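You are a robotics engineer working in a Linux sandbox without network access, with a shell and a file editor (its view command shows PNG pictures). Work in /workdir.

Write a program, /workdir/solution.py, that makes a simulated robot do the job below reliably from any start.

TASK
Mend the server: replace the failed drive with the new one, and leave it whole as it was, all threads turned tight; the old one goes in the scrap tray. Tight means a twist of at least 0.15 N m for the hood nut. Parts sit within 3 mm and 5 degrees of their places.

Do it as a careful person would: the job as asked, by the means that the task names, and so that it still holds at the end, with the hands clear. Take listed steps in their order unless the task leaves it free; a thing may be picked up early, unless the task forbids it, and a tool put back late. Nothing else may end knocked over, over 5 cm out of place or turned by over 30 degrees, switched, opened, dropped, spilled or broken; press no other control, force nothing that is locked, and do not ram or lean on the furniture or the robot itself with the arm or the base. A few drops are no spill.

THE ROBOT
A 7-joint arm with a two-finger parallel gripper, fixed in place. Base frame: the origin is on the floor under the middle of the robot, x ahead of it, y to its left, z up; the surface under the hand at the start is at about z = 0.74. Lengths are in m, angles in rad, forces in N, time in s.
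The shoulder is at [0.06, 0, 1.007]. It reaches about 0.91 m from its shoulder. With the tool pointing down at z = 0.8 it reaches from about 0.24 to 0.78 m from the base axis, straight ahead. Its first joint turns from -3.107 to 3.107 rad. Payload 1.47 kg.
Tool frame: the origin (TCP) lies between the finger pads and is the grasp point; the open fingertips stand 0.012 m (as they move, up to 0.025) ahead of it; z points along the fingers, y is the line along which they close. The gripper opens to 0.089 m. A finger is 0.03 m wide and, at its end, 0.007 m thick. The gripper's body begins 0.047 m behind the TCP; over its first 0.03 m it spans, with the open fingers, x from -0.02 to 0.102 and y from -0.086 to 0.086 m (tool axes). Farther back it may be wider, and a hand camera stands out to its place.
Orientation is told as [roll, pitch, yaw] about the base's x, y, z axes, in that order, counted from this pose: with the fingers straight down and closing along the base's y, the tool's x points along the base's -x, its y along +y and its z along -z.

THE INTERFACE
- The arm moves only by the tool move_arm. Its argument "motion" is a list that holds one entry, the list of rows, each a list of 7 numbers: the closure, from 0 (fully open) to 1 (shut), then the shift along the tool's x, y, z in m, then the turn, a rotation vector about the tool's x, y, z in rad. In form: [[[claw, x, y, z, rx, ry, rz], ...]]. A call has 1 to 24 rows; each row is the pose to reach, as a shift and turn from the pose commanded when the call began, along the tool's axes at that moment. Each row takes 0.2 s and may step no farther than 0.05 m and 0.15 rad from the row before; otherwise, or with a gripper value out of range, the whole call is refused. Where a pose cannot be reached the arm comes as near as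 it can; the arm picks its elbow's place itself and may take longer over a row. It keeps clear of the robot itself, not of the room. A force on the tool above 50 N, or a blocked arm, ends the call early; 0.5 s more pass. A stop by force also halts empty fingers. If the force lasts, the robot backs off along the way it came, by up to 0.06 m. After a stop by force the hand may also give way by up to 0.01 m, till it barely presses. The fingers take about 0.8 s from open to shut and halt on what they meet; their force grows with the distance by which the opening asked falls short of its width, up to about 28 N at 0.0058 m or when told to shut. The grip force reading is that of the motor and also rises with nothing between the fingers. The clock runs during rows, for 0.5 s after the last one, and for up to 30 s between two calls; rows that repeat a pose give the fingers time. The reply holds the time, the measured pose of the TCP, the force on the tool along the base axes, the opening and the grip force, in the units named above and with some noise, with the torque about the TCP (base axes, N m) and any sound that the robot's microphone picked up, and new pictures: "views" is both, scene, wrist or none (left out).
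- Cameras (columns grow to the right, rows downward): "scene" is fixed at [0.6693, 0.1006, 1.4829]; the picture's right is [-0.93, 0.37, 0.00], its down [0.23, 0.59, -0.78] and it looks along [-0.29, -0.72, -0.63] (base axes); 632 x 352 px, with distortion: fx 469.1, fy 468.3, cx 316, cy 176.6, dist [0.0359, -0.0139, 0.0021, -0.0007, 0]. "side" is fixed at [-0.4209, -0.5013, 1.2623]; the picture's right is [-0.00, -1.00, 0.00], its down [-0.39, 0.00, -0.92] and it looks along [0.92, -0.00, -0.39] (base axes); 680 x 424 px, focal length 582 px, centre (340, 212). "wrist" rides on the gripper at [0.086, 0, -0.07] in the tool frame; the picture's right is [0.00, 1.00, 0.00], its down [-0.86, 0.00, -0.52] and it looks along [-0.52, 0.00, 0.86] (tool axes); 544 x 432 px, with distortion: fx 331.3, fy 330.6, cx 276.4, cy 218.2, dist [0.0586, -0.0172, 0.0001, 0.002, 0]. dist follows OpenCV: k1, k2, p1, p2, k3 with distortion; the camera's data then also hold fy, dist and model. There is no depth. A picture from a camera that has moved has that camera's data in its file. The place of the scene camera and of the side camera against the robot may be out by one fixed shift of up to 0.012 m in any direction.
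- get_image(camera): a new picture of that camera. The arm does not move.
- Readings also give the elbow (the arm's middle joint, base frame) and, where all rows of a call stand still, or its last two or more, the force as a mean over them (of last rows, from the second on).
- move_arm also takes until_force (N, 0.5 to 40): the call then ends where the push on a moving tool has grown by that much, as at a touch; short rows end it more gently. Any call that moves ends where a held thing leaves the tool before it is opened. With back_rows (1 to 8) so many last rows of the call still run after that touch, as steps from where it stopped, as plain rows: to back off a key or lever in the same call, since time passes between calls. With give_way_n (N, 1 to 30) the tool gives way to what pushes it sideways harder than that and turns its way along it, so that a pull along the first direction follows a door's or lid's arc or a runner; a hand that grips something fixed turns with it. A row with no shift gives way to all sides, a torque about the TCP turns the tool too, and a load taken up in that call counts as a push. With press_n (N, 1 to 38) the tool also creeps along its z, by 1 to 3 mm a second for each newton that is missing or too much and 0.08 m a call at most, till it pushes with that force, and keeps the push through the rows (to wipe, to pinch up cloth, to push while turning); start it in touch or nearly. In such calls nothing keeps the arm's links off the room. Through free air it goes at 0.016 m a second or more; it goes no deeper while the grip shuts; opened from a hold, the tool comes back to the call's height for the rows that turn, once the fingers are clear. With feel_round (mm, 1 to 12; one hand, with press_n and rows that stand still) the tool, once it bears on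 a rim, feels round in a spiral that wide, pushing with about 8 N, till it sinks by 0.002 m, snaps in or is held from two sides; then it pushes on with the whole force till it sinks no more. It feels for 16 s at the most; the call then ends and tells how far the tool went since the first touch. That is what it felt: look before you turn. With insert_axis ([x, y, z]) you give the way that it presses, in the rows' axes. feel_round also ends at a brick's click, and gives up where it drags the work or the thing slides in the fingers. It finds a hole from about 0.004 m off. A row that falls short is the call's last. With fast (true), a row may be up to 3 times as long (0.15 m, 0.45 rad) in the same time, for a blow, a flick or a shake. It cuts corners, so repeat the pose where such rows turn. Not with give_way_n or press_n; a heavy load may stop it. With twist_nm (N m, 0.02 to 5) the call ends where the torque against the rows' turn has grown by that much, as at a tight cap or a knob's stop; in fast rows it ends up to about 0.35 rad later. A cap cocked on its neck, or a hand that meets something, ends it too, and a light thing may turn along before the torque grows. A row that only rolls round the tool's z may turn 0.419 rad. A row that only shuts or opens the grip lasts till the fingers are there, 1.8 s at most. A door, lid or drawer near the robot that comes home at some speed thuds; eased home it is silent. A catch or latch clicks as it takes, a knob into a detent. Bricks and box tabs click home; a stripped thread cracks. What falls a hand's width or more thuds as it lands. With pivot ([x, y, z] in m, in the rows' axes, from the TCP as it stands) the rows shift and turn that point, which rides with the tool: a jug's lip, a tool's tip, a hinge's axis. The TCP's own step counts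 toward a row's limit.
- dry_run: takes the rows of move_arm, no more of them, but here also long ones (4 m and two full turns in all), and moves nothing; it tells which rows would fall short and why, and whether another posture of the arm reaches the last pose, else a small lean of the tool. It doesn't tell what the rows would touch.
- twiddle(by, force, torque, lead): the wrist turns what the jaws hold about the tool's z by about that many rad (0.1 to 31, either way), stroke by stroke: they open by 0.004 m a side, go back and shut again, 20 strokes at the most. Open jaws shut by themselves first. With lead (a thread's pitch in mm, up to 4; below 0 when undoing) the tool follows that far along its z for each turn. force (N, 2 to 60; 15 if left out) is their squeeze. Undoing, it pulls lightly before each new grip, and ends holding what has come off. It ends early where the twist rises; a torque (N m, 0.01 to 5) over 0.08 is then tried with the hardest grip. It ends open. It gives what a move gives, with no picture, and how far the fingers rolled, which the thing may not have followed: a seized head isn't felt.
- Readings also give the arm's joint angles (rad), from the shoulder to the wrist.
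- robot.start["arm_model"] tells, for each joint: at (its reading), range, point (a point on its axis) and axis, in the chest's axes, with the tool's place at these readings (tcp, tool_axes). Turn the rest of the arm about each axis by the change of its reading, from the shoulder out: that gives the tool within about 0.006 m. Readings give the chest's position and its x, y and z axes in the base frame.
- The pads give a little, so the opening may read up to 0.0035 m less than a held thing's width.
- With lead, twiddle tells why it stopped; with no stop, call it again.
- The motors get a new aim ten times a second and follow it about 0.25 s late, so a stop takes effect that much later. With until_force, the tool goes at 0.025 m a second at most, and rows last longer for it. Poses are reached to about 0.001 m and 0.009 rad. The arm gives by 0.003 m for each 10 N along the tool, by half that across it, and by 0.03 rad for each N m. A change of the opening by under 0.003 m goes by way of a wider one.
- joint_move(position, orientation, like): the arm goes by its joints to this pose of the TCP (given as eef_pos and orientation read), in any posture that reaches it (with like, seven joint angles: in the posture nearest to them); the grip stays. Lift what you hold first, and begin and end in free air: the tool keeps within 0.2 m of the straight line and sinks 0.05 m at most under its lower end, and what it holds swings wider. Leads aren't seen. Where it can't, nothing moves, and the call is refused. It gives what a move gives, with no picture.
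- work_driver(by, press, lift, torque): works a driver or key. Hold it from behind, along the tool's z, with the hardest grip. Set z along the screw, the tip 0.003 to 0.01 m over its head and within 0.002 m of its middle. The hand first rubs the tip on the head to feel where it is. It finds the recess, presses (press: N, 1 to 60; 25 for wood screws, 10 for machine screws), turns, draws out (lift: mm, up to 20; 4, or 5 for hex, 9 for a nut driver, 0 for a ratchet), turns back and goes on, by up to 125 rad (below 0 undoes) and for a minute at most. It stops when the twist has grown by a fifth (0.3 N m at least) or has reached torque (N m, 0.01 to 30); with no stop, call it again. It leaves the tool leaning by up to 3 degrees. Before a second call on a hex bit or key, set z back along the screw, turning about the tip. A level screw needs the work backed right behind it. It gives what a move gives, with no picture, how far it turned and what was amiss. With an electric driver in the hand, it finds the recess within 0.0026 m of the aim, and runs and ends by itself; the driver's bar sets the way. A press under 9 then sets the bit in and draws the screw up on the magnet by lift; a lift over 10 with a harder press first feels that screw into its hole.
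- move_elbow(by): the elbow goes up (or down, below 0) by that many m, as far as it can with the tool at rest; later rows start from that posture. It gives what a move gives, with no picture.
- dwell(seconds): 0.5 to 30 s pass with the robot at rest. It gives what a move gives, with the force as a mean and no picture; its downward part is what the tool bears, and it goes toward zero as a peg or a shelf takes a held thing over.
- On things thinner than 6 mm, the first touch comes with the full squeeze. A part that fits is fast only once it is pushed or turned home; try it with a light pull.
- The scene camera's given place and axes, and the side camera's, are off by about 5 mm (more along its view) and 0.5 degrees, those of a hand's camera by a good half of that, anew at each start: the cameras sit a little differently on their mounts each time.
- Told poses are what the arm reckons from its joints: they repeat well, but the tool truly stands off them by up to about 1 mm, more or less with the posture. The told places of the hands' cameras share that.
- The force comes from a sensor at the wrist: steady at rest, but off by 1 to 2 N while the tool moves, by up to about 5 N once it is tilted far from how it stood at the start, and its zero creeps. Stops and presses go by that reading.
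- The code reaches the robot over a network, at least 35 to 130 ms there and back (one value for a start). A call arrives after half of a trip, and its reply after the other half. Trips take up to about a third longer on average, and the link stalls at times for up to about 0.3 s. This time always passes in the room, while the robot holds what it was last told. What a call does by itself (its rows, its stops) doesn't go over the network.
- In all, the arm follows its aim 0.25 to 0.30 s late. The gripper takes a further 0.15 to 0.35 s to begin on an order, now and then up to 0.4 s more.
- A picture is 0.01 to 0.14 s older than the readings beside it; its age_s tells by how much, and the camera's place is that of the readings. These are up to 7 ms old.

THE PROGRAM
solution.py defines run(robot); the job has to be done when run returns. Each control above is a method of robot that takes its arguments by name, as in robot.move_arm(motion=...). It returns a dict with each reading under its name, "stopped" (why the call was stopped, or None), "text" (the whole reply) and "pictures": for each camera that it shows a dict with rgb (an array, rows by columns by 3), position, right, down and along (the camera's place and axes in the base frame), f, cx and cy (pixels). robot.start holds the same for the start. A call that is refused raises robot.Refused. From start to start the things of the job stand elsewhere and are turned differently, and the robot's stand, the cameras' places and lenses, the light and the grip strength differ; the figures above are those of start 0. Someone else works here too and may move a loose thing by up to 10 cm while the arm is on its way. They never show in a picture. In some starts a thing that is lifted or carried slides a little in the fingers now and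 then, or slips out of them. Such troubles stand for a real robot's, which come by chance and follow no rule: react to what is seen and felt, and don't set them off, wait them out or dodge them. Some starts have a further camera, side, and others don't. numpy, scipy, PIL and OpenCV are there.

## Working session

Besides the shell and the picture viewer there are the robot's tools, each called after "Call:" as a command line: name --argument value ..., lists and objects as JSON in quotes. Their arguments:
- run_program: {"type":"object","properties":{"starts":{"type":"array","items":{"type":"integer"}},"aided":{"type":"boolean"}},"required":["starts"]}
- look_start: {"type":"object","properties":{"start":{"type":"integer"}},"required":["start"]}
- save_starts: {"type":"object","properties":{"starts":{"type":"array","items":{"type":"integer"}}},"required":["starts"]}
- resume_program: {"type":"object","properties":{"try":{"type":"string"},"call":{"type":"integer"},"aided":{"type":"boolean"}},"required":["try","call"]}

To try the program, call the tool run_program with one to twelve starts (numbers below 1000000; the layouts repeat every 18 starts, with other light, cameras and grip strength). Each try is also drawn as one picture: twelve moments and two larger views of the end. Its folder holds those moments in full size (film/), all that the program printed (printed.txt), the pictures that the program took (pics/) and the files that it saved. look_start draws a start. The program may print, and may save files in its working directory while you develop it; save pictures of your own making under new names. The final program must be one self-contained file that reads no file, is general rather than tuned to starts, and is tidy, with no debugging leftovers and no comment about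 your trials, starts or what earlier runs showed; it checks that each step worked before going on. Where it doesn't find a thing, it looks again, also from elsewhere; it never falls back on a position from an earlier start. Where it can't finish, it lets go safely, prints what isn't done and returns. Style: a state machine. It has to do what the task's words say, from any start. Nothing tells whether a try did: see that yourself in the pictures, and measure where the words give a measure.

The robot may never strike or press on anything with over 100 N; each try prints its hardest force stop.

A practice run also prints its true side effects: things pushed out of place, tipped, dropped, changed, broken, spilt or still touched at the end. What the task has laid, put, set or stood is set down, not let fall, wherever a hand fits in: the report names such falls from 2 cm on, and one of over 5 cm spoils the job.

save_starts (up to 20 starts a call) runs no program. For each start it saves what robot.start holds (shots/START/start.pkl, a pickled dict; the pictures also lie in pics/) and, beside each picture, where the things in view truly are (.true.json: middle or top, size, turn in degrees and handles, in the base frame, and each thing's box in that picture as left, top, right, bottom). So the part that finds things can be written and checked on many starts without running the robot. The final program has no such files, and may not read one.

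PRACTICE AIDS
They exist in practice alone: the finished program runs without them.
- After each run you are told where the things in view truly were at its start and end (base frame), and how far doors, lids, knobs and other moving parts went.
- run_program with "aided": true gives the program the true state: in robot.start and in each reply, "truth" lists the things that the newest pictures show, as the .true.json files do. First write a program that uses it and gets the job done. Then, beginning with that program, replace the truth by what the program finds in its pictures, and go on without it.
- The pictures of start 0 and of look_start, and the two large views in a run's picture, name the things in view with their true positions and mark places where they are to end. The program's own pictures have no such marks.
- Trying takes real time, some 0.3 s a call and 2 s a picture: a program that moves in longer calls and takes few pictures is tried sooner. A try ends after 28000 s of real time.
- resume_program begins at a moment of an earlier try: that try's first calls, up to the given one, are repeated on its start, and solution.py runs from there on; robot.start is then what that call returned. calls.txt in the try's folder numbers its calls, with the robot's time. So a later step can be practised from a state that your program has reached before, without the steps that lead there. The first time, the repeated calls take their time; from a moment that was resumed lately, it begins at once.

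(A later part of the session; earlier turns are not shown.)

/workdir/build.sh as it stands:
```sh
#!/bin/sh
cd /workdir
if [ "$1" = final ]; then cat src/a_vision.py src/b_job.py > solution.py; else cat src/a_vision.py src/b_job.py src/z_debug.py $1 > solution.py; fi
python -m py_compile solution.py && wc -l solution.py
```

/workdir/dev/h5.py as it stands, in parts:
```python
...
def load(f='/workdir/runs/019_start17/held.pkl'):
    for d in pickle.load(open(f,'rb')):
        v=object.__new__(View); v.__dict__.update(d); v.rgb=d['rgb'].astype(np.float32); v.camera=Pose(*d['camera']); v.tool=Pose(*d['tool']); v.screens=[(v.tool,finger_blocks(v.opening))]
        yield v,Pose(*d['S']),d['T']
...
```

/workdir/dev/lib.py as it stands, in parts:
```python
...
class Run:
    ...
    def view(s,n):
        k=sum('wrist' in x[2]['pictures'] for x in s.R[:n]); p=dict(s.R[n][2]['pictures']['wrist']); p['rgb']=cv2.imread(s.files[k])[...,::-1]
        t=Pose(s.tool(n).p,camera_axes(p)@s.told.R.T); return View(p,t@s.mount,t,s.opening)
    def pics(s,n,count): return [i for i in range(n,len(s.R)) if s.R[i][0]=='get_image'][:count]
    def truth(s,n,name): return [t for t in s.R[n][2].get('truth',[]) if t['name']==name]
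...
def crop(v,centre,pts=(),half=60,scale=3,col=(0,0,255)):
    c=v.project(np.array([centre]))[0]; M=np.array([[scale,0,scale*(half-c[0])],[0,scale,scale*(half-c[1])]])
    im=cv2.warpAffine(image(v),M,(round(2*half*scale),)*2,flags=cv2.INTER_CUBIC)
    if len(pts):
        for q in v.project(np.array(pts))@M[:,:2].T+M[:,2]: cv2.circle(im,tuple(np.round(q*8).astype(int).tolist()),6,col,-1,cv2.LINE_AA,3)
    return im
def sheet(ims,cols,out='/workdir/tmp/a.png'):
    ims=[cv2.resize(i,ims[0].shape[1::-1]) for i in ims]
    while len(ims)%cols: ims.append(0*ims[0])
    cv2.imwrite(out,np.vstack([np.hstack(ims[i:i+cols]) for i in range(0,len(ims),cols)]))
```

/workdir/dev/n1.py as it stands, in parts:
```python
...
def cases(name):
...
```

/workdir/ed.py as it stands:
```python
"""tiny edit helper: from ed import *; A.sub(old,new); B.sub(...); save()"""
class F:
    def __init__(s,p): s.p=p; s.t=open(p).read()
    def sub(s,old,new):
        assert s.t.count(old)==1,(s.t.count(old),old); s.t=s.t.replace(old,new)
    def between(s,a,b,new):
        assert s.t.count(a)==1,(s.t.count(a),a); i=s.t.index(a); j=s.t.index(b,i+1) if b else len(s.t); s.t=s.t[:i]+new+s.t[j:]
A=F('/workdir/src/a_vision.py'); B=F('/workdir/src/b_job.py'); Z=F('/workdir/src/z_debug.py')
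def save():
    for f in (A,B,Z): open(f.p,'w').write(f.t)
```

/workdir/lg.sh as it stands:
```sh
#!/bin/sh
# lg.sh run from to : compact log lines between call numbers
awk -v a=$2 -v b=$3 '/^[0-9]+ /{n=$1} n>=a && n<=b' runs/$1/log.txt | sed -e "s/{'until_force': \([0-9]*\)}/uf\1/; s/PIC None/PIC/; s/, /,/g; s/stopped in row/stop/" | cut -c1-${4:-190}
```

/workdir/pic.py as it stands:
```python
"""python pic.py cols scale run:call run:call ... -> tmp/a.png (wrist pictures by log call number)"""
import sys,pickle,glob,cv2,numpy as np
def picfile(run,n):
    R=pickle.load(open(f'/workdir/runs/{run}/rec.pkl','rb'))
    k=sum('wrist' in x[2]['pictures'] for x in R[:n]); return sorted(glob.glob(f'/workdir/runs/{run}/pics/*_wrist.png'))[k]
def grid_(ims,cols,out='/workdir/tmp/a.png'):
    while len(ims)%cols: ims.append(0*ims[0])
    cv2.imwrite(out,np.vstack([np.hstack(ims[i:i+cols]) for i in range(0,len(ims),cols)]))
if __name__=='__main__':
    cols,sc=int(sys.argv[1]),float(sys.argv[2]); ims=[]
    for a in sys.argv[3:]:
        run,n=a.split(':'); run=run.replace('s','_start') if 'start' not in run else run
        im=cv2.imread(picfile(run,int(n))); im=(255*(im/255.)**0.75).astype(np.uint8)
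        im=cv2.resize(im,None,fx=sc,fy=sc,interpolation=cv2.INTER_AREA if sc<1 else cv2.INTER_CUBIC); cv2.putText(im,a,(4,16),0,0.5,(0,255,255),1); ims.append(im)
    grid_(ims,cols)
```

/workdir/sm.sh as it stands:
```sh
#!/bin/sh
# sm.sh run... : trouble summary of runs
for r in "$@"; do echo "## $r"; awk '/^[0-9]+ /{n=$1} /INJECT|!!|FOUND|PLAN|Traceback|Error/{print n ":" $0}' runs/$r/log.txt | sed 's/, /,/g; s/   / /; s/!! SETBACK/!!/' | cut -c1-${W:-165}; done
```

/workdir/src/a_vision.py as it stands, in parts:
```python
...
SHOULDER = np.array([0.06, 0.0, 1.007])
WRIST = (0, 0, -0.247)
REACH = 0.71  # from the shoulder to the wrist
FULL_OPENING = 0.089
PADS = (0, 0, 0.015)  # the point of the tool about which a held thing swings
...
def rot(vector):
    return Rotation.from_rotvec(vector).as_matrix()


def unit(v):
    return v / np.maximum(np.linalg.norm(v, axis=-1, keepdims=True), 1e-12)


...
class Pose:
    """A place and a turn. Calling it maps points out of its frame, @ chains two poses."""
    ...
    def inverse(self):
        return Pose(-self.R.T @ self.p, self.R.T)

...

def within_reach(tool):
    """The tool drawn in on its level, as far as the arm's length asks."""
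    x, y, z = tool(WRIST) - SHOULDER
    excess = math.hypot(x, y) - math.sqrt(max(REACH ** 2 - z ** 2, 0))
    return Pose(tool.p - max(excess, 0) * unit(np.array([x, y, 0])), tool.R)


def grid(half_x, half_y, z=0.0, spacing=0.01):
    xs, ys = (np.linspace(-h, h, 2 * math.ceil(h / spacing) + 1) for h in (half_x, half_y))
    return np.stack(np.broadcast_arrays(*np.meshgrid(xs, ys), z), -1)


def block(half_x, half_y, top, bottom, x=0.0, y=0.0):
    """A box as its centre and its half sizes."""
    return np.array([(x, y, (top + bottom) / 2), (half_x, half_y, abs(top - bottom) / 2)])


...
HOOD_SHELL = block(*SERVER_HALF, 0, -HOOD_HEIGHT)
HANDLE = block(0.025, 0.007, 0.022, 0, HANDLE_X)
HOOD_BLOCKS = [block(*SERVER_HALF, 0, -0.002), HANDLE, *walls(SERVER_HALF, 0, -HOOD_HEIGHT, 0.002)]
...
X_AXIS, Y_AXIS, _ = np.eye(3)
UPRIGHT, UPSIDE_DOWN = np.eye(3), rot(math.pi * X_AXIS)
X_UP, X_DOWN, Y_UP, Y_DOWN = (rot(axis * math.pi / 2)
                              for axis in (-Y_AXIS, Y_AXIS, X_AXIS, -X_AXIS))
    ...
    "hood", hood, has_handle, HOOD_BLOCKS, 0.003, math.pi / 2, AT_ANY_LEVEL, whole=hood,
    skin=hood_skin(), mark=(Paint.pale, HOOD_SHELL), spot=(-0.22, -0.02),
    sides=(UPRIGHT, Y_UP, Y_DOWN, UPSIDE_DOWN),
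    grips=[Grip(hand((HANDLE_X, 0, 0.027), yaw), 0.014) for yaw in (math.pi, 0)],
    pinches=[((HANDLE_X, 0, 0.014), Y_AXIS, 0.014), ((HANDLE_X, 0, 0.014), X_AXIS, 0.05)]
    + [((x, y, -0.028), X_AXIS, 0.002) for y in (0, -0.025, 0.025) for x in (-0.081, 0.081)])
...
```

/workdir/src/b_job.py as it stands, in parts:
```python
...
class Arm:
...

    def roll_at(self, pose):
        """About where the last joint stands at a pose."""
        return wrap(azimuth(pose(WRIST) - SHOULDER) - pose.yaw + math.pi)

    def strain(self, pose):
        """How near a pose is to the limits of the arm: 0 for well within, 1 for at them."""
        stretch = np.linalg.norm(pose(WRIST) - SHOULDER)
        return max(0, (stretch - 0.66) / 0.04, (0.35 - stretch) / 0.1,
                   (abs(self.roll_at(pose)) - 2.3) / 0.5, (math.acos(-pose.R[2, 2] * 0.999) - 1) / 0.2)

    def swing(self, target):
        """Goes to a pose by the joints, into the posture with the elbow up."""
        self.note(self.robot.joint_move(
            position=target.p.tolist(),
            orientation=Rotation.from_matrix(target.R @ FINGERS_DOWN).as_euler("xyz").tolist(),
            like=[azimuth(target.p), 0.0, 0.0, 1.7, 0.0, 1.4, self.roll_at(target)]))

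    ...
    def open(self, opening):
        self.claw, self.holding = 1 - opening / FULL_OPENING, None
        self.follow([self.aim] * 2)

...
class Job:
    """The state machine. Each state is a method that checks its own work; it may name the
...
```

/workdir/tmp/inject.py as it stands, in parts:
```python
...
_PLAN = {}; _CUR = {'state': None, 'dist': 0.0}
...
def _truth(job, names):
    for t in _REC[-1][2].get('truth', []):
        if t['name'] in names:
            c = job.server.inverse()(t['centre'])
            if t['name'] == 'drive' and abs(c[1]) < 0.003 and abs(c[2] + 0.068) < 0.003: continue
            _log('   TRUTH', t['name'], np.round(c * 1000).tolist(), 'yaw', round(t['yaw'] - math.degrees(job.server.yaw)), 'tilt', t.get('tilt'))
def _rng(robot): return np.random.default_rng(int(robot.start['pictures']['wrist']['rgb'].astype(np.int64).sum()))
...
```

```bash
cd /workdir; W=135 ./sm.sh 036_start67 036_start71 036_start73 | grep -v "awkwardly" | uniq -f1 | head -60; n=$(awk '/^[0-9]+ /{n=$1} /doesn.t reach/{print n; exit}' runs/036_start67/log.txt); ./lg.sh 036_start67 $((n-3)) $((n+1)) 330
```

```text
## 036_start67
155: INJECT ('hood','back') 0.37 [-31.3,-2.7,92.1,0.0,-0.0,-0.0]
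157:!! fit_hood the part isn't in the fingers
168: FOUND hood 0.92 tilt 180 yaw -151 [-251,-102,-110] ('err',[0,1,1],'true tilt',180)
170: PLAN 144 ('w',0.002,'pick','yaw -61 tilt 29','place','yaw -119 tilt -59',[-215.0,-71.0,-90.0],90,'mid') 12s
180:!! lift_awkward_part the arm doesn't reach
## 036_start71
119: INJECT ('new drive','out') 0.277 [59.1,-0.1,162.3,0.2,0.0,-0.1]
121:!! insert_new_drive the part isn't in the fingers
134: FOUND new drive 0.79 tilt 83 yaw -5 [181,-26,-105] ('err',[0,0,-1],'true tilt',82)
136: PLAN 156 ('w',0.076,'pick','yaw 174 tilt 24','place','yaw -60 tilt -50',[60.0,-115.0,-18.0],0,'goal') 1s
168: FOUND new drive 0.65 tilt 0 yaw 119 [62,-117,-80] ('err',[0,0,0],'true tilt',0)
225: INJECT ('hood','back') 0.361 [-31.4,-2.8,91.6,-0.0,-0.0,-0.0]
227:!! fit_hood the part isn't in the fingers
238: FOUND hood NONE 0.60 [303,-55,-142] ('err',[-362,-383,-31],'true tilt',180)
246: FOUND hood 0.91 tilt 180 yaw 26 [-223,-70,-109] ('err',[0,0,1],'true tilt',180)
249: PLAN 144 ('w',0.002,'pick','yaw -63 tilt 29','place','yaw -29 tilt -59',[-229.0,45.0,-90.0],90,'mid') 12s
264:!! set_part_right the part isn't in the fingers
275: FOUND hood 0.98 tilt 180 yaw 46 [-275,-79,-109] ('err',[1,0,2],'true tilt',180)
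278: PLAN 144 ('w',0.002,'pick','yaw -43 tilt -44','place','yaw 30 tilt 44',[-211.0,45.0,-90.0],90,'mid') 18s
290:!! set_part_right the part isn't in the fingers
300: FOUND hood NONE 0.48 [-225,-55,-142] ('err',[9,-12,-31],'true tilt',156)
315: FOUND hood NONE 0.83 [303,-55,-142] ('err',[-365,-385,-31],'true tilt',156)
321:!! fetch_hood the hood isn't to be seen
330: FOUND hood NONE 0.49 [-225,-55,-142] ('err',[9,-12,-31],'true tilt',156)
345: FOUND hood NONE 0.53 [303,-55,-142] ('err',[-365,-385,-31],'true tilt',156)
351:!! fetch_hood the hood isn't to be seen
360: FOUND hood NONE 0.35 [-239,-66,-116] ('err',[11,6,-5],'true tilt',156)
376: FOUND hood NONE 0.59 [303,-55,-142] ('err',[-365,-385,-31],'true tilt',156)
382:!! fetch_hood the hood isn't to be seen
392: FOUND hood NONE 0.48 [-225,-55,-116] ('err',[9,-12,-5],'true tilt',156)
406: FOUND hood NONE 0.59 [303,-55,-142] ('err',[-365,-385,-31],'true tilt',156)
412:!! fetch_hood the hood isn't to be seen
421: FOUND hood NONE 0.35 [-239,-66,-116] ('err',[11,6,-5],'true tilt',156)
436: FOUND hood NONE 0.59 [303,-55,-142] ('err',[-365,-385,-31],'true tilt',156)
442:!! fetch_hood the hood isn't to be seen
451: FOUND hood NONE 0.38 [-239,-66,-116] ('err',[11,6,-5],'true tilt',156)
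466: FOUND hood NONE 0.58 [303,-55,-142] ('err',[-365,-385,-31],'true tilt',156)
472:!! fetch_hood the hood isn't to be seen
481: FOUND hood NONE 0.38 [-239,-66,-116] ('err',[11,6,-5],'true tilt',156)
496: FOUND hood NONE 0.58 [303,-55,-142] ('err',[-365,-385,-31],'true tilt',156)
502:!! fetch_hood the hood isn't to be seen
511: FOUND hood NONE 0.35 [-239,-69,-116] ('err',[9,8,-5],'true tilt',156)
527: FOUND hood NONE 0.57 [303,-55,-142] ('err',[-365,-385,-31],'true tilt',156)
533:!! fetch_hood the hood isn't to be seen
542: FOUND hood NONE 0.49 [-225,-55,-142] ('err',[9,-12,-31],'true tilt',156)
558: FOUND hood NONE 0.58 [303,-55,-142] ('err',[-365,-385,-31],'true tilt',156)
564:!! fetch_hood the hood isn't to be seen
573: FOUND hood NONE 0.39 [-239,-66,-116] ('err',[11,6,-5],'true tilt',156)
588: FOUND hood NONE 0.58 [303,-55,-142] ('err',[-365,-385,-31],'true tilt',156)
594:!! fetch_hood the hood isn't to be seen
## 036_start73
35:!! park_nut the part isn't in the fingers
46: FOUND nut 0.90 tilt 0 yaw 150 [123,-70,-134] ('err',[0,-1,0],'true tilt',0)
124:!! insert_new_drive the drive has slid in the fingers and needs a new grip
136:!! fetch_new_drive the part isn't in the fingers
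147: FOUND new drive 0.61 tilt 0 yaw 59 [50,-113,-81] ('err',[0,0,0],'true tilt',0)
202:!! fetch_hood the hood isn't where it should be
212: FOUND hood 1.00 tilt 0 yaw -4 [-209,67,-111] ('err',[0,0,1],'true tilt',0)
214: PLAN 144 ('w',0.05,'pick','yaw -94 tilt -14','place','yaw -59 tilt -14',[-220.0,-20.0,-100.0],0,'goal') 1s
177 move 2 uf4 504.5 [0.5408,-0.2292,0.8096] [-0.002,-0.52,2.856] F [0.3,0.4,-1.2] w 0.0168 J [-0.5,0.8,0.1,-0.1] 
   take hood [-250.9,-101.5,-120.5,180.0,0.0,28.5] w 0.002 off [-0.4,-0.1,0.3,-0.2,0.1,-0.0]
178 move 2  506.0 [0.5408,-0.2292,0.8098] [-0.002,-0.52,2.856] F [0.26,0.41,-1.16] w 0.0024 J [-0.5,0.8,0.1,-0.1] 
179 move 5  507.6 [0.5416,-0.2294,0.8193] [0.005,-0.522,2.852] F [0.3,0.3,-3.4] w 0.0024 J [-0.5,0.8,0.1,-0.1] 
180 move 24  512.6 [0.5407,-0.2283,1.0306] [0.005,-0.522,2.852] F [0.3,0.5,-3.4] w 0.0028 J [-0.4,0.9,0.1,-0.1] out of reach,approached as far as the arm can: row 22 (row 22: the arm is stretched; short by 0.008 m and 0.0 rad)
!! SETBACK lift_awkward_part the arm doesn't reach
== lift_awkward_part
181 move 5  513.4 [0.5398,-0.2277,1.0332] [0.005,-0.52,2.852] F [0.3,0.3,-3.5] w 0.0028 J [-0.4,0.9,0.1,-0.1] out of reach,approached as far as the arm can: row 1 (row 1: the arm is stretched; short by 0.018 m and 0.0 rad)
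!! SETBACK lift_awkward_part the arm doesn't reach
== lift_awkward_part
```

```bash
cd /workdir; for s in 67 71 73; do awk '/^[0-9]+ PIC/{p=$1} /FOUND hood/{print p}' runs/036_start$s/log.txt | tr '\n' ' '; echo; done; n=$(awk '/^[0-9]+ /{n=$1} /doesn.t reach/{print n; exit}' runs/036_start72/log.txt); ./lg.sh 036_start72 $((n-3)) $((n+1)) 330; grep PLAN runs/036_start72/log.txt
```

```text
168 
238 246 275 300 315 330 345 360 376 392 406 421 436 451 466 481 496 511 527 542 558 573 588 
212 234 255 278 301 
223 move 2  581.8 [0.336,-0.5758,0.7775] [0.002,-0.52,0.849] F [0.37,-0.41,0.14] w 0.018 J [-1.2,1.1,-0.1,0.8] 
224 move 5  583.4 [0.3364,-0.5761,0.7873] [0.003,-0.52,0.849] F [0.6,-0.6,-0.2] w 0.018 J [-1.2,1.1,-0.1,0.8] 
225 move 19  587.8 [0.3354,-0.5689,0.9588] [0.003,-0.52,0.849] F [0.2,-0.3,-0.2] w 0.018 J [-1.3,1.0,-0.1,1.0] 
== set_part_right
226 move 24  589.2 [0.3045,-0.5344,0.9583] [-0.002,-0.517,1.327] F [0.7,-0.2,0.3] w 0.018 J [-1.3,1.1,-0.1,0.6] out of reach,approached as far as the arm can: row 4 (row 4: the arm is stretched; short by 0.006 m and 0.105 rad)
!! SETBACK set_part_right the arm doesn't reach
== set_part_right
227 move 23  590.3 [0.2966,-0.5285,0.9575] [-0.005,-0.511,1.471] F [0.4,-0.5,0.0] w 0.018 J [-1.2,1.1,-0.1,0.5] out of reach,approached as far as the arm can: row 2 (row 2: the arm is stretched; short by 0.006 m and 0.14 rad)
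!! SETBACK set_part_right the arm doesn't reach
== set_part_right
   PLAN 108 ('w', 0.018, 'pick', 'yaw -176 tilt 30', 'place', 'yaw 30 tilt 30', [215.0, -108.0, -129.0], 90, 'mid') 5s
   PLAN 108 ('w', 0.025, 'pick', 'yaw -62 tilt -54', 'place', 'yaw 150 tilt 40', [150.0, -100.0, -124.0], 0, 'goal') 3s
```

```bash
cd /workdir; ./lg.sh 036_start73 218 224 150 | grep -v "^=="; ./lg.sh 036_start73 243 246 150| grep -v "^=="; ./lg.sh 036_start71 259 264 170| grep -v "^=="; python - <<'EOF'
import pickle,numpy as np
s=pickle.load(open('/workdir/shots/0/start.pkl','rb')); m=s['arm_model']
print({k:v for k,v in m.items() if k!='joints'} if isinstance(m,dict) else '')
for j in m['joints']: print(j)
EOF
python pic.py 3 0.7 036s73:212 036s71:261 036s71:300
```

```text
218 move 2  573.3 [0.6372,-0.4075,0.8754] [0.0,0.264,2.265] F [0.4,-0.3,0.1] w 0.0648 J [-0.4,0.7,-0.3,0.2] 
219 move 12 uf4 576.3 [0.6377,-0.4065,0.8232] [0.0,0.258,2.269] F [1.6,0.6,0.8] w 0.0652 J [-0.4,0.8,-0.3,0.2] 
220 move 3 uf4 577.6 [0.6372,-0.4077,0.8192] [0.0,0.26,2.269] F [0.8,0.1,-0.3] w 0.0648 J [-0.4,0.8,-0.3,0.2] stop 3: FORCE
221 move 2 uf4 578.6 [0.6373,-0.407,0.8185] [0.0,0.26,2.269] F [0.3,-0.1,0.3] w 0.0648 J [-0.4,0.8,-0.3,0.2] 
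222 move 2 uf4 579.6 [0.6383,-0.4069,0.8157] [0.0,0.26,2.269] F [0.5,-0.1,0.3] w 0.0648 J [-0.4,0.8,-0.3,0.2] 
   take hood [-208.7,66.9,-100.6,0.0,0.0,-4.9] w 0.05 off [1.0,-0.2,-0.5,0.1,0.0,-0.0]
223 move 2  581.7 [0.6379,-0.4077,0.8166] [-0.003,0.262,2.272] F [0.71,0.76,1.5] w 0.056 J [-0.4,0.8,-0.3,0.2] 
!! SETBACK lift_awkward_part the part isn't in the fingers
224 move 2  583.1 [0.6379,-0.4072,0.8157] [-0.004,0.262,2.264] F [0.36,-0.34,0.64] w 0.0643 J [-0.4,0.8,-0.3,0.2] 
243 move 4 uf4 623.8 [0.6289,-0.4061,0.8194] [0.003,0.96,2.262] F [0.1,0.7,-0.3] w 0.0643 J [0.2,1.2,-1.2,1.7] 
244 move 3 uf4 624.9 [0.629,-0.406,0.814] [0.003,0.96,2.262] F [-0.1,0.2,0.0] w 0.0643 J [0.2,1.2,-1.2,1.7] 
245 move 2 uf4 626.1 [0.629,-0.4059,0.8139] [-0.007,0.962,2.26] F [-0.1,-1.0,2.5] w 0.0648 J [0.2,1.2,-1.2,1.7] 
!! SETBACK lift_awkward_part something is in the way round the hood
246 move 2  627.7 [0.6292,-0.4061,0.812] [-0.005,0.962,2.262] F [-0.14,0.52,0.79] w 0.0888 J [0.2,1.2,-1.2,1.7] 
259 move 24  693.9 [0.4773,-0.1235,1.0455] [-0.002,-0.525,2.814] F [-0.7,0.2,-1.2] w 0.0029 J [-0.6,0.3,0.4,0.1] 
260 move 6  695.8 [0.477,-0.1233,1.0942] [-0.002,-0.525,2.814] F [-0.6,0.3,-1.2] w 0.0029 J [-0.6,0.4,0.4,0.1] 
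261 move 16  699.8 [0.47,-0.2077,1.0944] [0.002,1.047,-2.878] F [-0.8,-1.4,-1.9] w 0.0029 J [-0.4,-0.5,-0.3,-1.7] 
262 PIC
   held hood 0.71 [-229.0,45.0,200.4,89.7,-0.2,-119.9] slip [0.1,2.2,0.1,-0.3,0.1,0.3]
263 move 2  701.0 [0.47,-0.2075,1.095] [0.009,1.045,-2.873] F [-0.5,-1.3,-1.8] w 0.0029 J [-0.4,-0.5,-0.3,-1.7] 
264 move 9 uf10 704.2 [0.4697,-0.2087,1.0389] [0.005,1.04,-2.876] F [-0.2,-1.7,0.1] w 0.0 J [-0.4,-0.4,-0.3,-1.8] heard: thud; stop 3: the held thing left the tool; the c
!! SETBACK set_part_right the part isn't in the fingers
{'at': [-0.69028, -0.29636, 0.12723, 2.07764, 0.03805, 1.35856, 2.56476], 'range': [[-3.05433, 3.05433], [-2.02458, 2.05949], [-3.05433, 3.05433], [-0.05236, 3.15905], [-3.05433, 3.05433], [-1.65806, 3.10669], [-3.05433, 3.05433]], 'point': [[0.06, 0.0, 0.0], [0.06, 0.0, 0.0], [-0.006, 0.0545, 0.2802], [0.0367, 0.0279, 0.2954], [0.3327, -0.161, 0.2988], [0.3327, -0.161, 0.2988], [0.3963, -0.2024, 0.2018]], 'axis': [[0.0, 0.0, 1.0], [0.6368, 0.771, 0.0], [-0.2251, 0.1859, 0.9564], [0.538, 0.8421, -0.0371], [0.8195, -0.5329, -0.2111], [0.5452, 0.8383, 0.0001], [-0.0002, 0.0003, -1.0]], 'slides': [False, False, False, False, False, False, False], 'tcp': [0.3963, -0.2024, 0.052], 'tool_axes': [[-1.0, -0.0003, 0.0002], [-0.0003, 1.0, 0.0003], [-0.0002, 0.0003, -1.0]]}Traceback (most recent call last):
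  File "<stdin>", line 4, in <module>
KeyError: 'joints'
```

View /workdir/tmp/a.png

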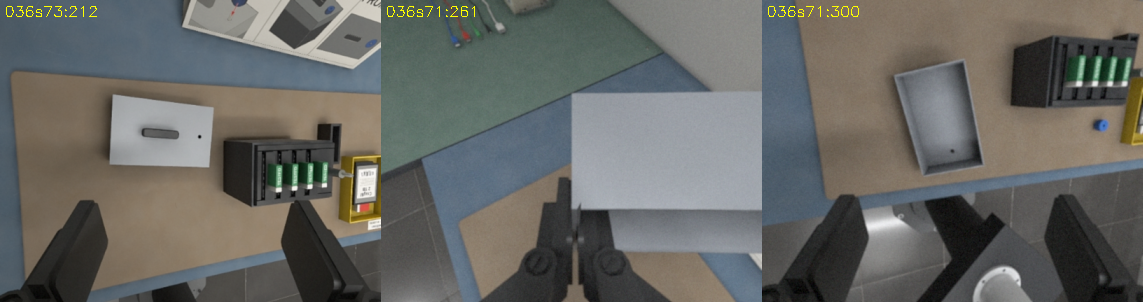

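```bash
cd /workdir; ./lg.sh 036_start71 285 290 190| grep -v "^=="; ./lg.sh 036_start71 256 258 150| grep -v "^=="; cat > dev/h1.py <<'EOF'
exec(open('/workdir/dev/lib.py').read())
r=Run('036s71'); S=r.server
for n in (300,):
    T=r.truth(n,'server hood')[0]; print(T)
    vs=[r.view(i) for i in r.pics(n-6,3)]; sheet([crop(v,np.array(T['centre']),half=110,scale=1.6) for v in vs],3)
EOF
python dev/h1.py; cat dev/n2.py
```

```text
285 move 2 uf4 764.5 [0.4905,-0.2358,0.8079] [-0.005,0.789,-3.124] F [-0.4,-1.1,0.4] w 0.0168 J [-0.1,0.2,-0.5,-2.4] 
   take hood [-274.6,-79.3,-118.8,-180.0,0.0,-133.7] w 0.002 off [-0.4,0.2,-0.0,0.2,-0.2,-0.1]
286 move 2  766.1 [0.4908,-0.2355,0.8081] [0.0,0.78,-3.119] F [-0.65,-1.04,0.47] w 0.0024 J [-0.1,0.2,-0.5,-2.4] 
287 move 5  767.7 [0.4914,-0.2364,0.8183] [0.0,0.787,-3.119] F [-0.6,-1.2,-2.0] w 0.0029 J [-0.1,0.2,-0.5,-2.3] 
288 move 24  773.2 [0.4909,-0.2363,1.0457] [0.0,0.787,-3.119] F [-0.3,-1.5,-2.0] w 0.0029 J [-0.3,-0.4,-0.3,-1.2] 
289 move 7  775.2 [0.4909,-0.2361,1.1056] [0.0,0.787,-3.119] F [-0.6,-1.1,-2.1] w 0.0029 J [-0.3,-0.4,-0.3,-1.0] 
290 move 21  778.8 [0.5687,-0.2572,1.1047] [-0.003,-0.26,-2.252] F [0.1,1.1,-0.4] w 0.0 J [-0.2,0.5,-0.2,-1.3] heard: thud; stop 15: the held thing left the tool; the commanded pose is now t
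!! SETBACK set_part_right the part isn't in the fingers
256 move 2 uf4 685.2 [0.4771,-0.123,0.8097] [-0.002,-0.524,2.822] F [-0.7,0.4,1.3] w 0.0168 J [-0.6,0.5,0.4,0.1] 
   take hood [-223.5,-69.7,-119.1,-180.0,0.0,-153.7] w 0.002 off [-0.9,-0.7,-0.5,-0.0,-0.1,0.3]
257 move 2  686.9 [0.477,-0.1231,0.8097] [-0.002,-0.524,2.813] F [-0.61,0.25,1.18] w 0.0024 J [-0.6,0.5,0.4,0.2] 
258 move 5  688.5 [0.4771,-0.1234,0.8201] [-0.002,-0.524,2.813] F [-0.8,0.4,-1.3] w 0.0024 J [-0.6,0.5,0.4,0.1] 
{'name': 'server hood', 'centre': [0.447, -0.196, 0.779], 'size': [0.164, 0.104, 0.062], 'yaw': 148.0, 'tilt': 156, 'foot_top_z': [0.73, 0.829]}
exec(open('/workdir/dev/n1.py').read().split("\nif __name__")[0])
for name in sys.argv[1:]:
  o=[]
  for r,n,views,paints,mark,S,obs,T in cases(name):
    if not T: continue
    P=resting_pose(views,paints,PARTS[name],mark,S.raised(-SERVER_HEIGHT),obs)
    e=np.linalg.norm(P((0,0,TN[name][1]))-T['centre'])*1000 if P else 999; t=tilt(P) if P else -1
    o.append('%.0f'%e if e<4 and abs(t-T.get('tilt',0))<6 else 'BAD(%s:%d e%.0f t%d/%s)'%(r.name,n,e,t,T.get('tilt',0)))
  print(name,*o)
```

View /workdir/tmp/a.png

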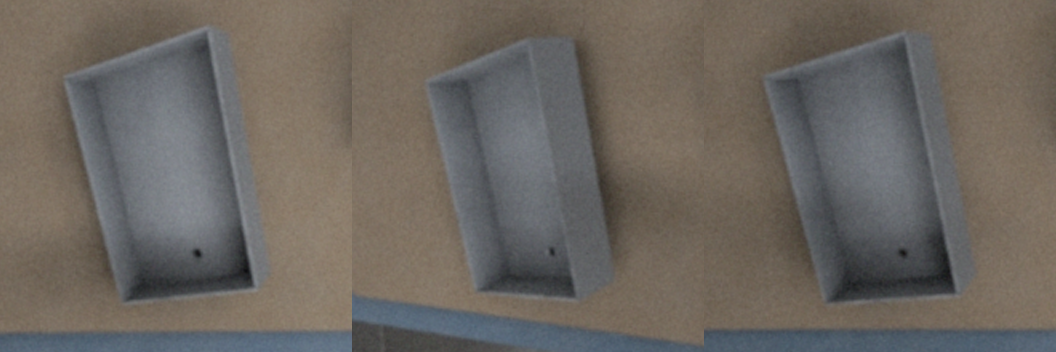

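```bash
cd /workdir; cat > tmp/e1.py <<'EOF'
from ed import *
A.sub('''WRIST = (0, 0, -0.247)
REACH = 0.71  # from the shoulder to the wrist
''','''WRIST, WRIST_OFFSET = (0, 0, -0.247), 0.076  # the forearm ends that far beside the tool's axis
REACH = 0.64  # from the shoulder to the forearm's end
''')
A.between('def within_reach(tool):','def grid(','''def stretch(tool):
    """How far the forearm's end is from the shoulder."""
    x, y, z = tool.R.T @ (tool(WRIST) - SHOULDER)
    return math.hypot(math.hypot(x, y) - WRIST_OFFSET, z)


def within_reach(tool):
    """The tool drawn in on its level, as far as the arm's length asks."""
    inward = unit((SHOULDER - tool(WRIST)) * (1, 1, 0))
    for _ in range(5):
        tool = Pose(tool.p + max(stretch(tool) - REACH, 0) * inward, tool.R)
    return tool


''')
F_=A if 'def roll_at' in A.t else B
F_.between('''        stretch = np.linalg.norm(pose(WRIST) - SHOULDER)''','''    def swing''','''        return max(0, (stretch(pose) - 0.59) / 0.045,
                   (0.35 - np.linalg.norm(pose(WRIST) - SHOULDER)) / 0.1,
                   (abs(self.roll_at(pose)) - 2.3) / 0.5,
                   (math.acos(-pose.R[2, 2] * 0.999) - 1) / 0.2)

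''')
A.sub('HANDLE = block(0.025, 0.007','HANDLE = block(0.028, 0.007')
A.sub('X_AXIS, 0.05)]','X_AXIS, 0.056)]')
A.sub('spot=(-0.22, -0.02)','spot=(-0.22, -0.06)')
A.sub('sides=(UPRIGHT, Y_UP, Y_DOWN, UPSIDE_DOWN),','sides=(UPRIGHT, Y_UP, Y_DOWN, UPSIDE_DOWN, ROCKED),')
A.sub('''X_UP, X_DOWN, Y_UP, Y_DOWN = (''','''ROCKED = rot(math.radians(155) * X_AXIS)  # the hood on its handle and one edge
X_UP, X_DOWN, Y_UP, Y_DOWN = (''')
save()
EOF
PYTHONPATH=. python tmp/e1.py; sed -n 1,30p dev/n1.py | cut -c1-260; python dev/n2.py hood
```

```text
exec(open('/workdir/dev/lib.py').read())
import warnings; warnings.simplefilter('ignore')
PARTS={p.name:p for p in (NUT,HOOD,OLD_DRIVE,NEW_DRIVE)}
TN={'nut': ('hood nut', -0.009), 'hood': ('server hood', -0.01), 'failed drive': ('failed drive', -0.062), 'new drive': ('drive', -0.062)}
def tilt(P): return round(math.degrees(math.acos(np.clip(P.R[2,2],-1,1))))
def cases(name):
    for f in sorted(glob.glob('/workdir/runs/*/snap.pkl')):
        r=None
        for s in pickle.load(open(f,'rb')):
            if s['part']!=name: continue
            r=r or Run(f.split('/')[-2]); n=s['call']; pics=[i for i in range(n+1) if r.R[i][0]=='get_image'][-4:]; pics=pics[1:]+pics[:1]
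            obs=[(Pose(p,R),b) for p,R,b in s['obstacles']]; views=[r.view(i) for i in pics]
            for v in views: v.screens+=obs
            S=obs[0][0]; covers=[(S@LEAFLET,LEAFLET_BLOCK),(S,OFF_THE_TABLE)]
            T=[t for x in r.R[n-3:n+1] for t in x[2].get('truth',[]) if t['name']==TN[name][0]]
            T=sorted(T,key=lambda t:np.linalg.norm(t['centre']-s['mark']))[:1]
            yield r,n,views,[v.paints(s['shade'],covers) for v in views],s['mark'],S,obs,(T[0] if T else None)
if __name__=='__main__':
  for r,n,views,paints,mark,S,obs,T in cases('nut'):
    if not T: continue
    board=S.raised(-SERVER_HEIGHT); o=[r.name[:3]+'s'+r.name[9:],n,'true',T.get('tilt',0),'z%.1f'%(1000*(T['centre'][2]-board.p[2])),'board%.1f'%(board.p[2]*1000)]
    if T.get('tilt',0) not in (0,180): continue
    for side in (UPRIGHT,UPSIDE_DOWN):
        rest=NUT.resting_at(at(*T['centre'][:2],T['centre'][2]-0.009),side)
        for sp in (ON_A_LEVEL,AT_ANY_LEVEL):
            P,sh=fit(views,nut,rest,sp); o+=['%.2f'%sh+('' if sp is ON_A_LEVEL else '(%+.1f) |'%(1000*(P.p[2]-rest.p[2])))]
    print(*o)
hood 2 BAD(020_start36:151 e999 t-1/48) BAD(020_start36:159 e999 t-1/48) 2 2 BAD(020_start38:176 e999 t-1/0) BAD(020_start38:182 e999 t-1/0) BAD(020_start38:193 e999 t-1/0) BAD(020_start38:204 e999 t-1/0) BAD(020_start38:211 e999 t-1/0) BAD(020_start38:217 e999 t-1/0) BAD(020_start38:227 e999 t-1/0) BAD(020_start38:239 e999 t-1/0) BAD(020_start38:246 e999 t-1/0) 2 2 2 2 2 2 2 1 2 1 1 1 2 1 1 2 2 1 1 BAD(036_start71:238 e999 t-1/180) 1 2 1 BAD(036_start71:315 e999 t-1/156) 1 BAD(036_start71:345 e999 t-1/156) 1 BAD(036_start71:376 e999 t-1/156) 1 BAD(036_start71:406 e999 t-1/156) 1 BAD(036_start71:436 e999 t-1/156) 1 BAD(036_start71:466 e999 t-1/156) 1 BAD(036_start71:496 e999 t-1/156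) 1 BAD(036_start71:527 e999 t-1/156) 1 BAD(036_start71:558 e999 t-1/156) 1 BAD(036_start71:588 e999 t-1/156) 1 2 2 2 2
```

```bash
cd /workdir; W=120 ./sm.sh 020_start36 | head -12; cat > dev/h1.py <<'EOF'
exec(open('/workdir/dev/n1.py').read().split("\nif __name__")[0])
ims=[]
for r,n,views,paints,mark,S,obs,T in cases('hood'):
    if r.name=='020_start36' and n<160:
        print(n,T,np.round(S.inverse()(mark),3),np.round(S.inverse()(T['centre']),3))
        ims+=[crop(v,np.array(T['centre']),[mark],half=130,scale=1.1) for v in views]
sheet(ims,4)
EOF
python dev/h1.py
```

```text
## 020_start36
138: INJECT ('hood','back') 0.263 [-126.2,-8.4,79.4,0.1,-0.1,0.1]
140:!! fit_hood the part isn't in the fingers
151: FOUND hood NONE 0.46 [-114,194,14] ('err',[111,-165,75],'true tilt',48)
159: FOUND hood NONE 0.20 [-36,286,-12] ('err',[121,-285,49],'true tilt',48)
167: FOUND hood 0.82 tilt 48 yaw 12 [-154,-1,-60] ('err',[1,1,1],'true tilt',48)
200: INJECT ('nut','back') 0.171 [150.4,-99.9,58.2,-0.0,0.0,-57.1]
202:!! fetch_nut the part isn't in the fingers
213: FOUND nut 0.90 tilt 0 yaw 0 [152,-103,-134] ('err',[0,0,0],'true tilt',0)
151 {'name': 'server hood', 'centre': [0.513, -0.367, 0.829], 'size': [0.164, 0.104, 0.062], 'yaw': -122.0, 'tilt': 48, 'foot_top_z': [0.748, 0.911]} [-0.114  0.194  0.014] [-0.153 -0.001 -0.061]
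159 {'name': 'server hood', 'centre': [0.513, -0.367, 0.829], 'size': [0.164, 0.104, 0.062], 'yaw': -122.0, 'tilt': 48, 'foot_top_z': [0.748, 0.911]} [-0.036  0.286 -0.012] [-0.153 -0.001 -0.061]
```

View /workdir/tmp/a.png

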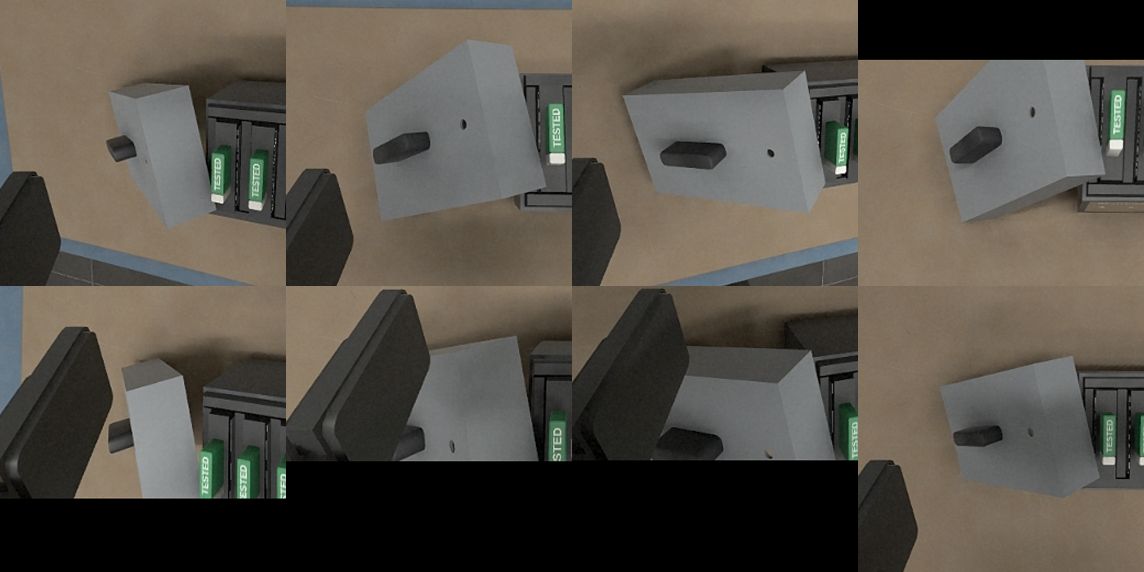

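```bash
cd /workdir; cat > tmp/exp_hood.py <<'EOF'
_run0 = run
class _End(BaseException): pass
def _end(self):
    _truth(self, ['server hood']); raise _End()
def run(robot):
    g = _rng(robot); _PLAN['hood', 'out'] = g.uniform(0.15, 0.24)
    Job.pull_old_drive = _end
    try: _run0(robot)
    except _End: print('REACHED END')
EOF
./build.sh "tmp/inject.py tmp/exp_hood.py"
```

```text
1797 solution.py
```

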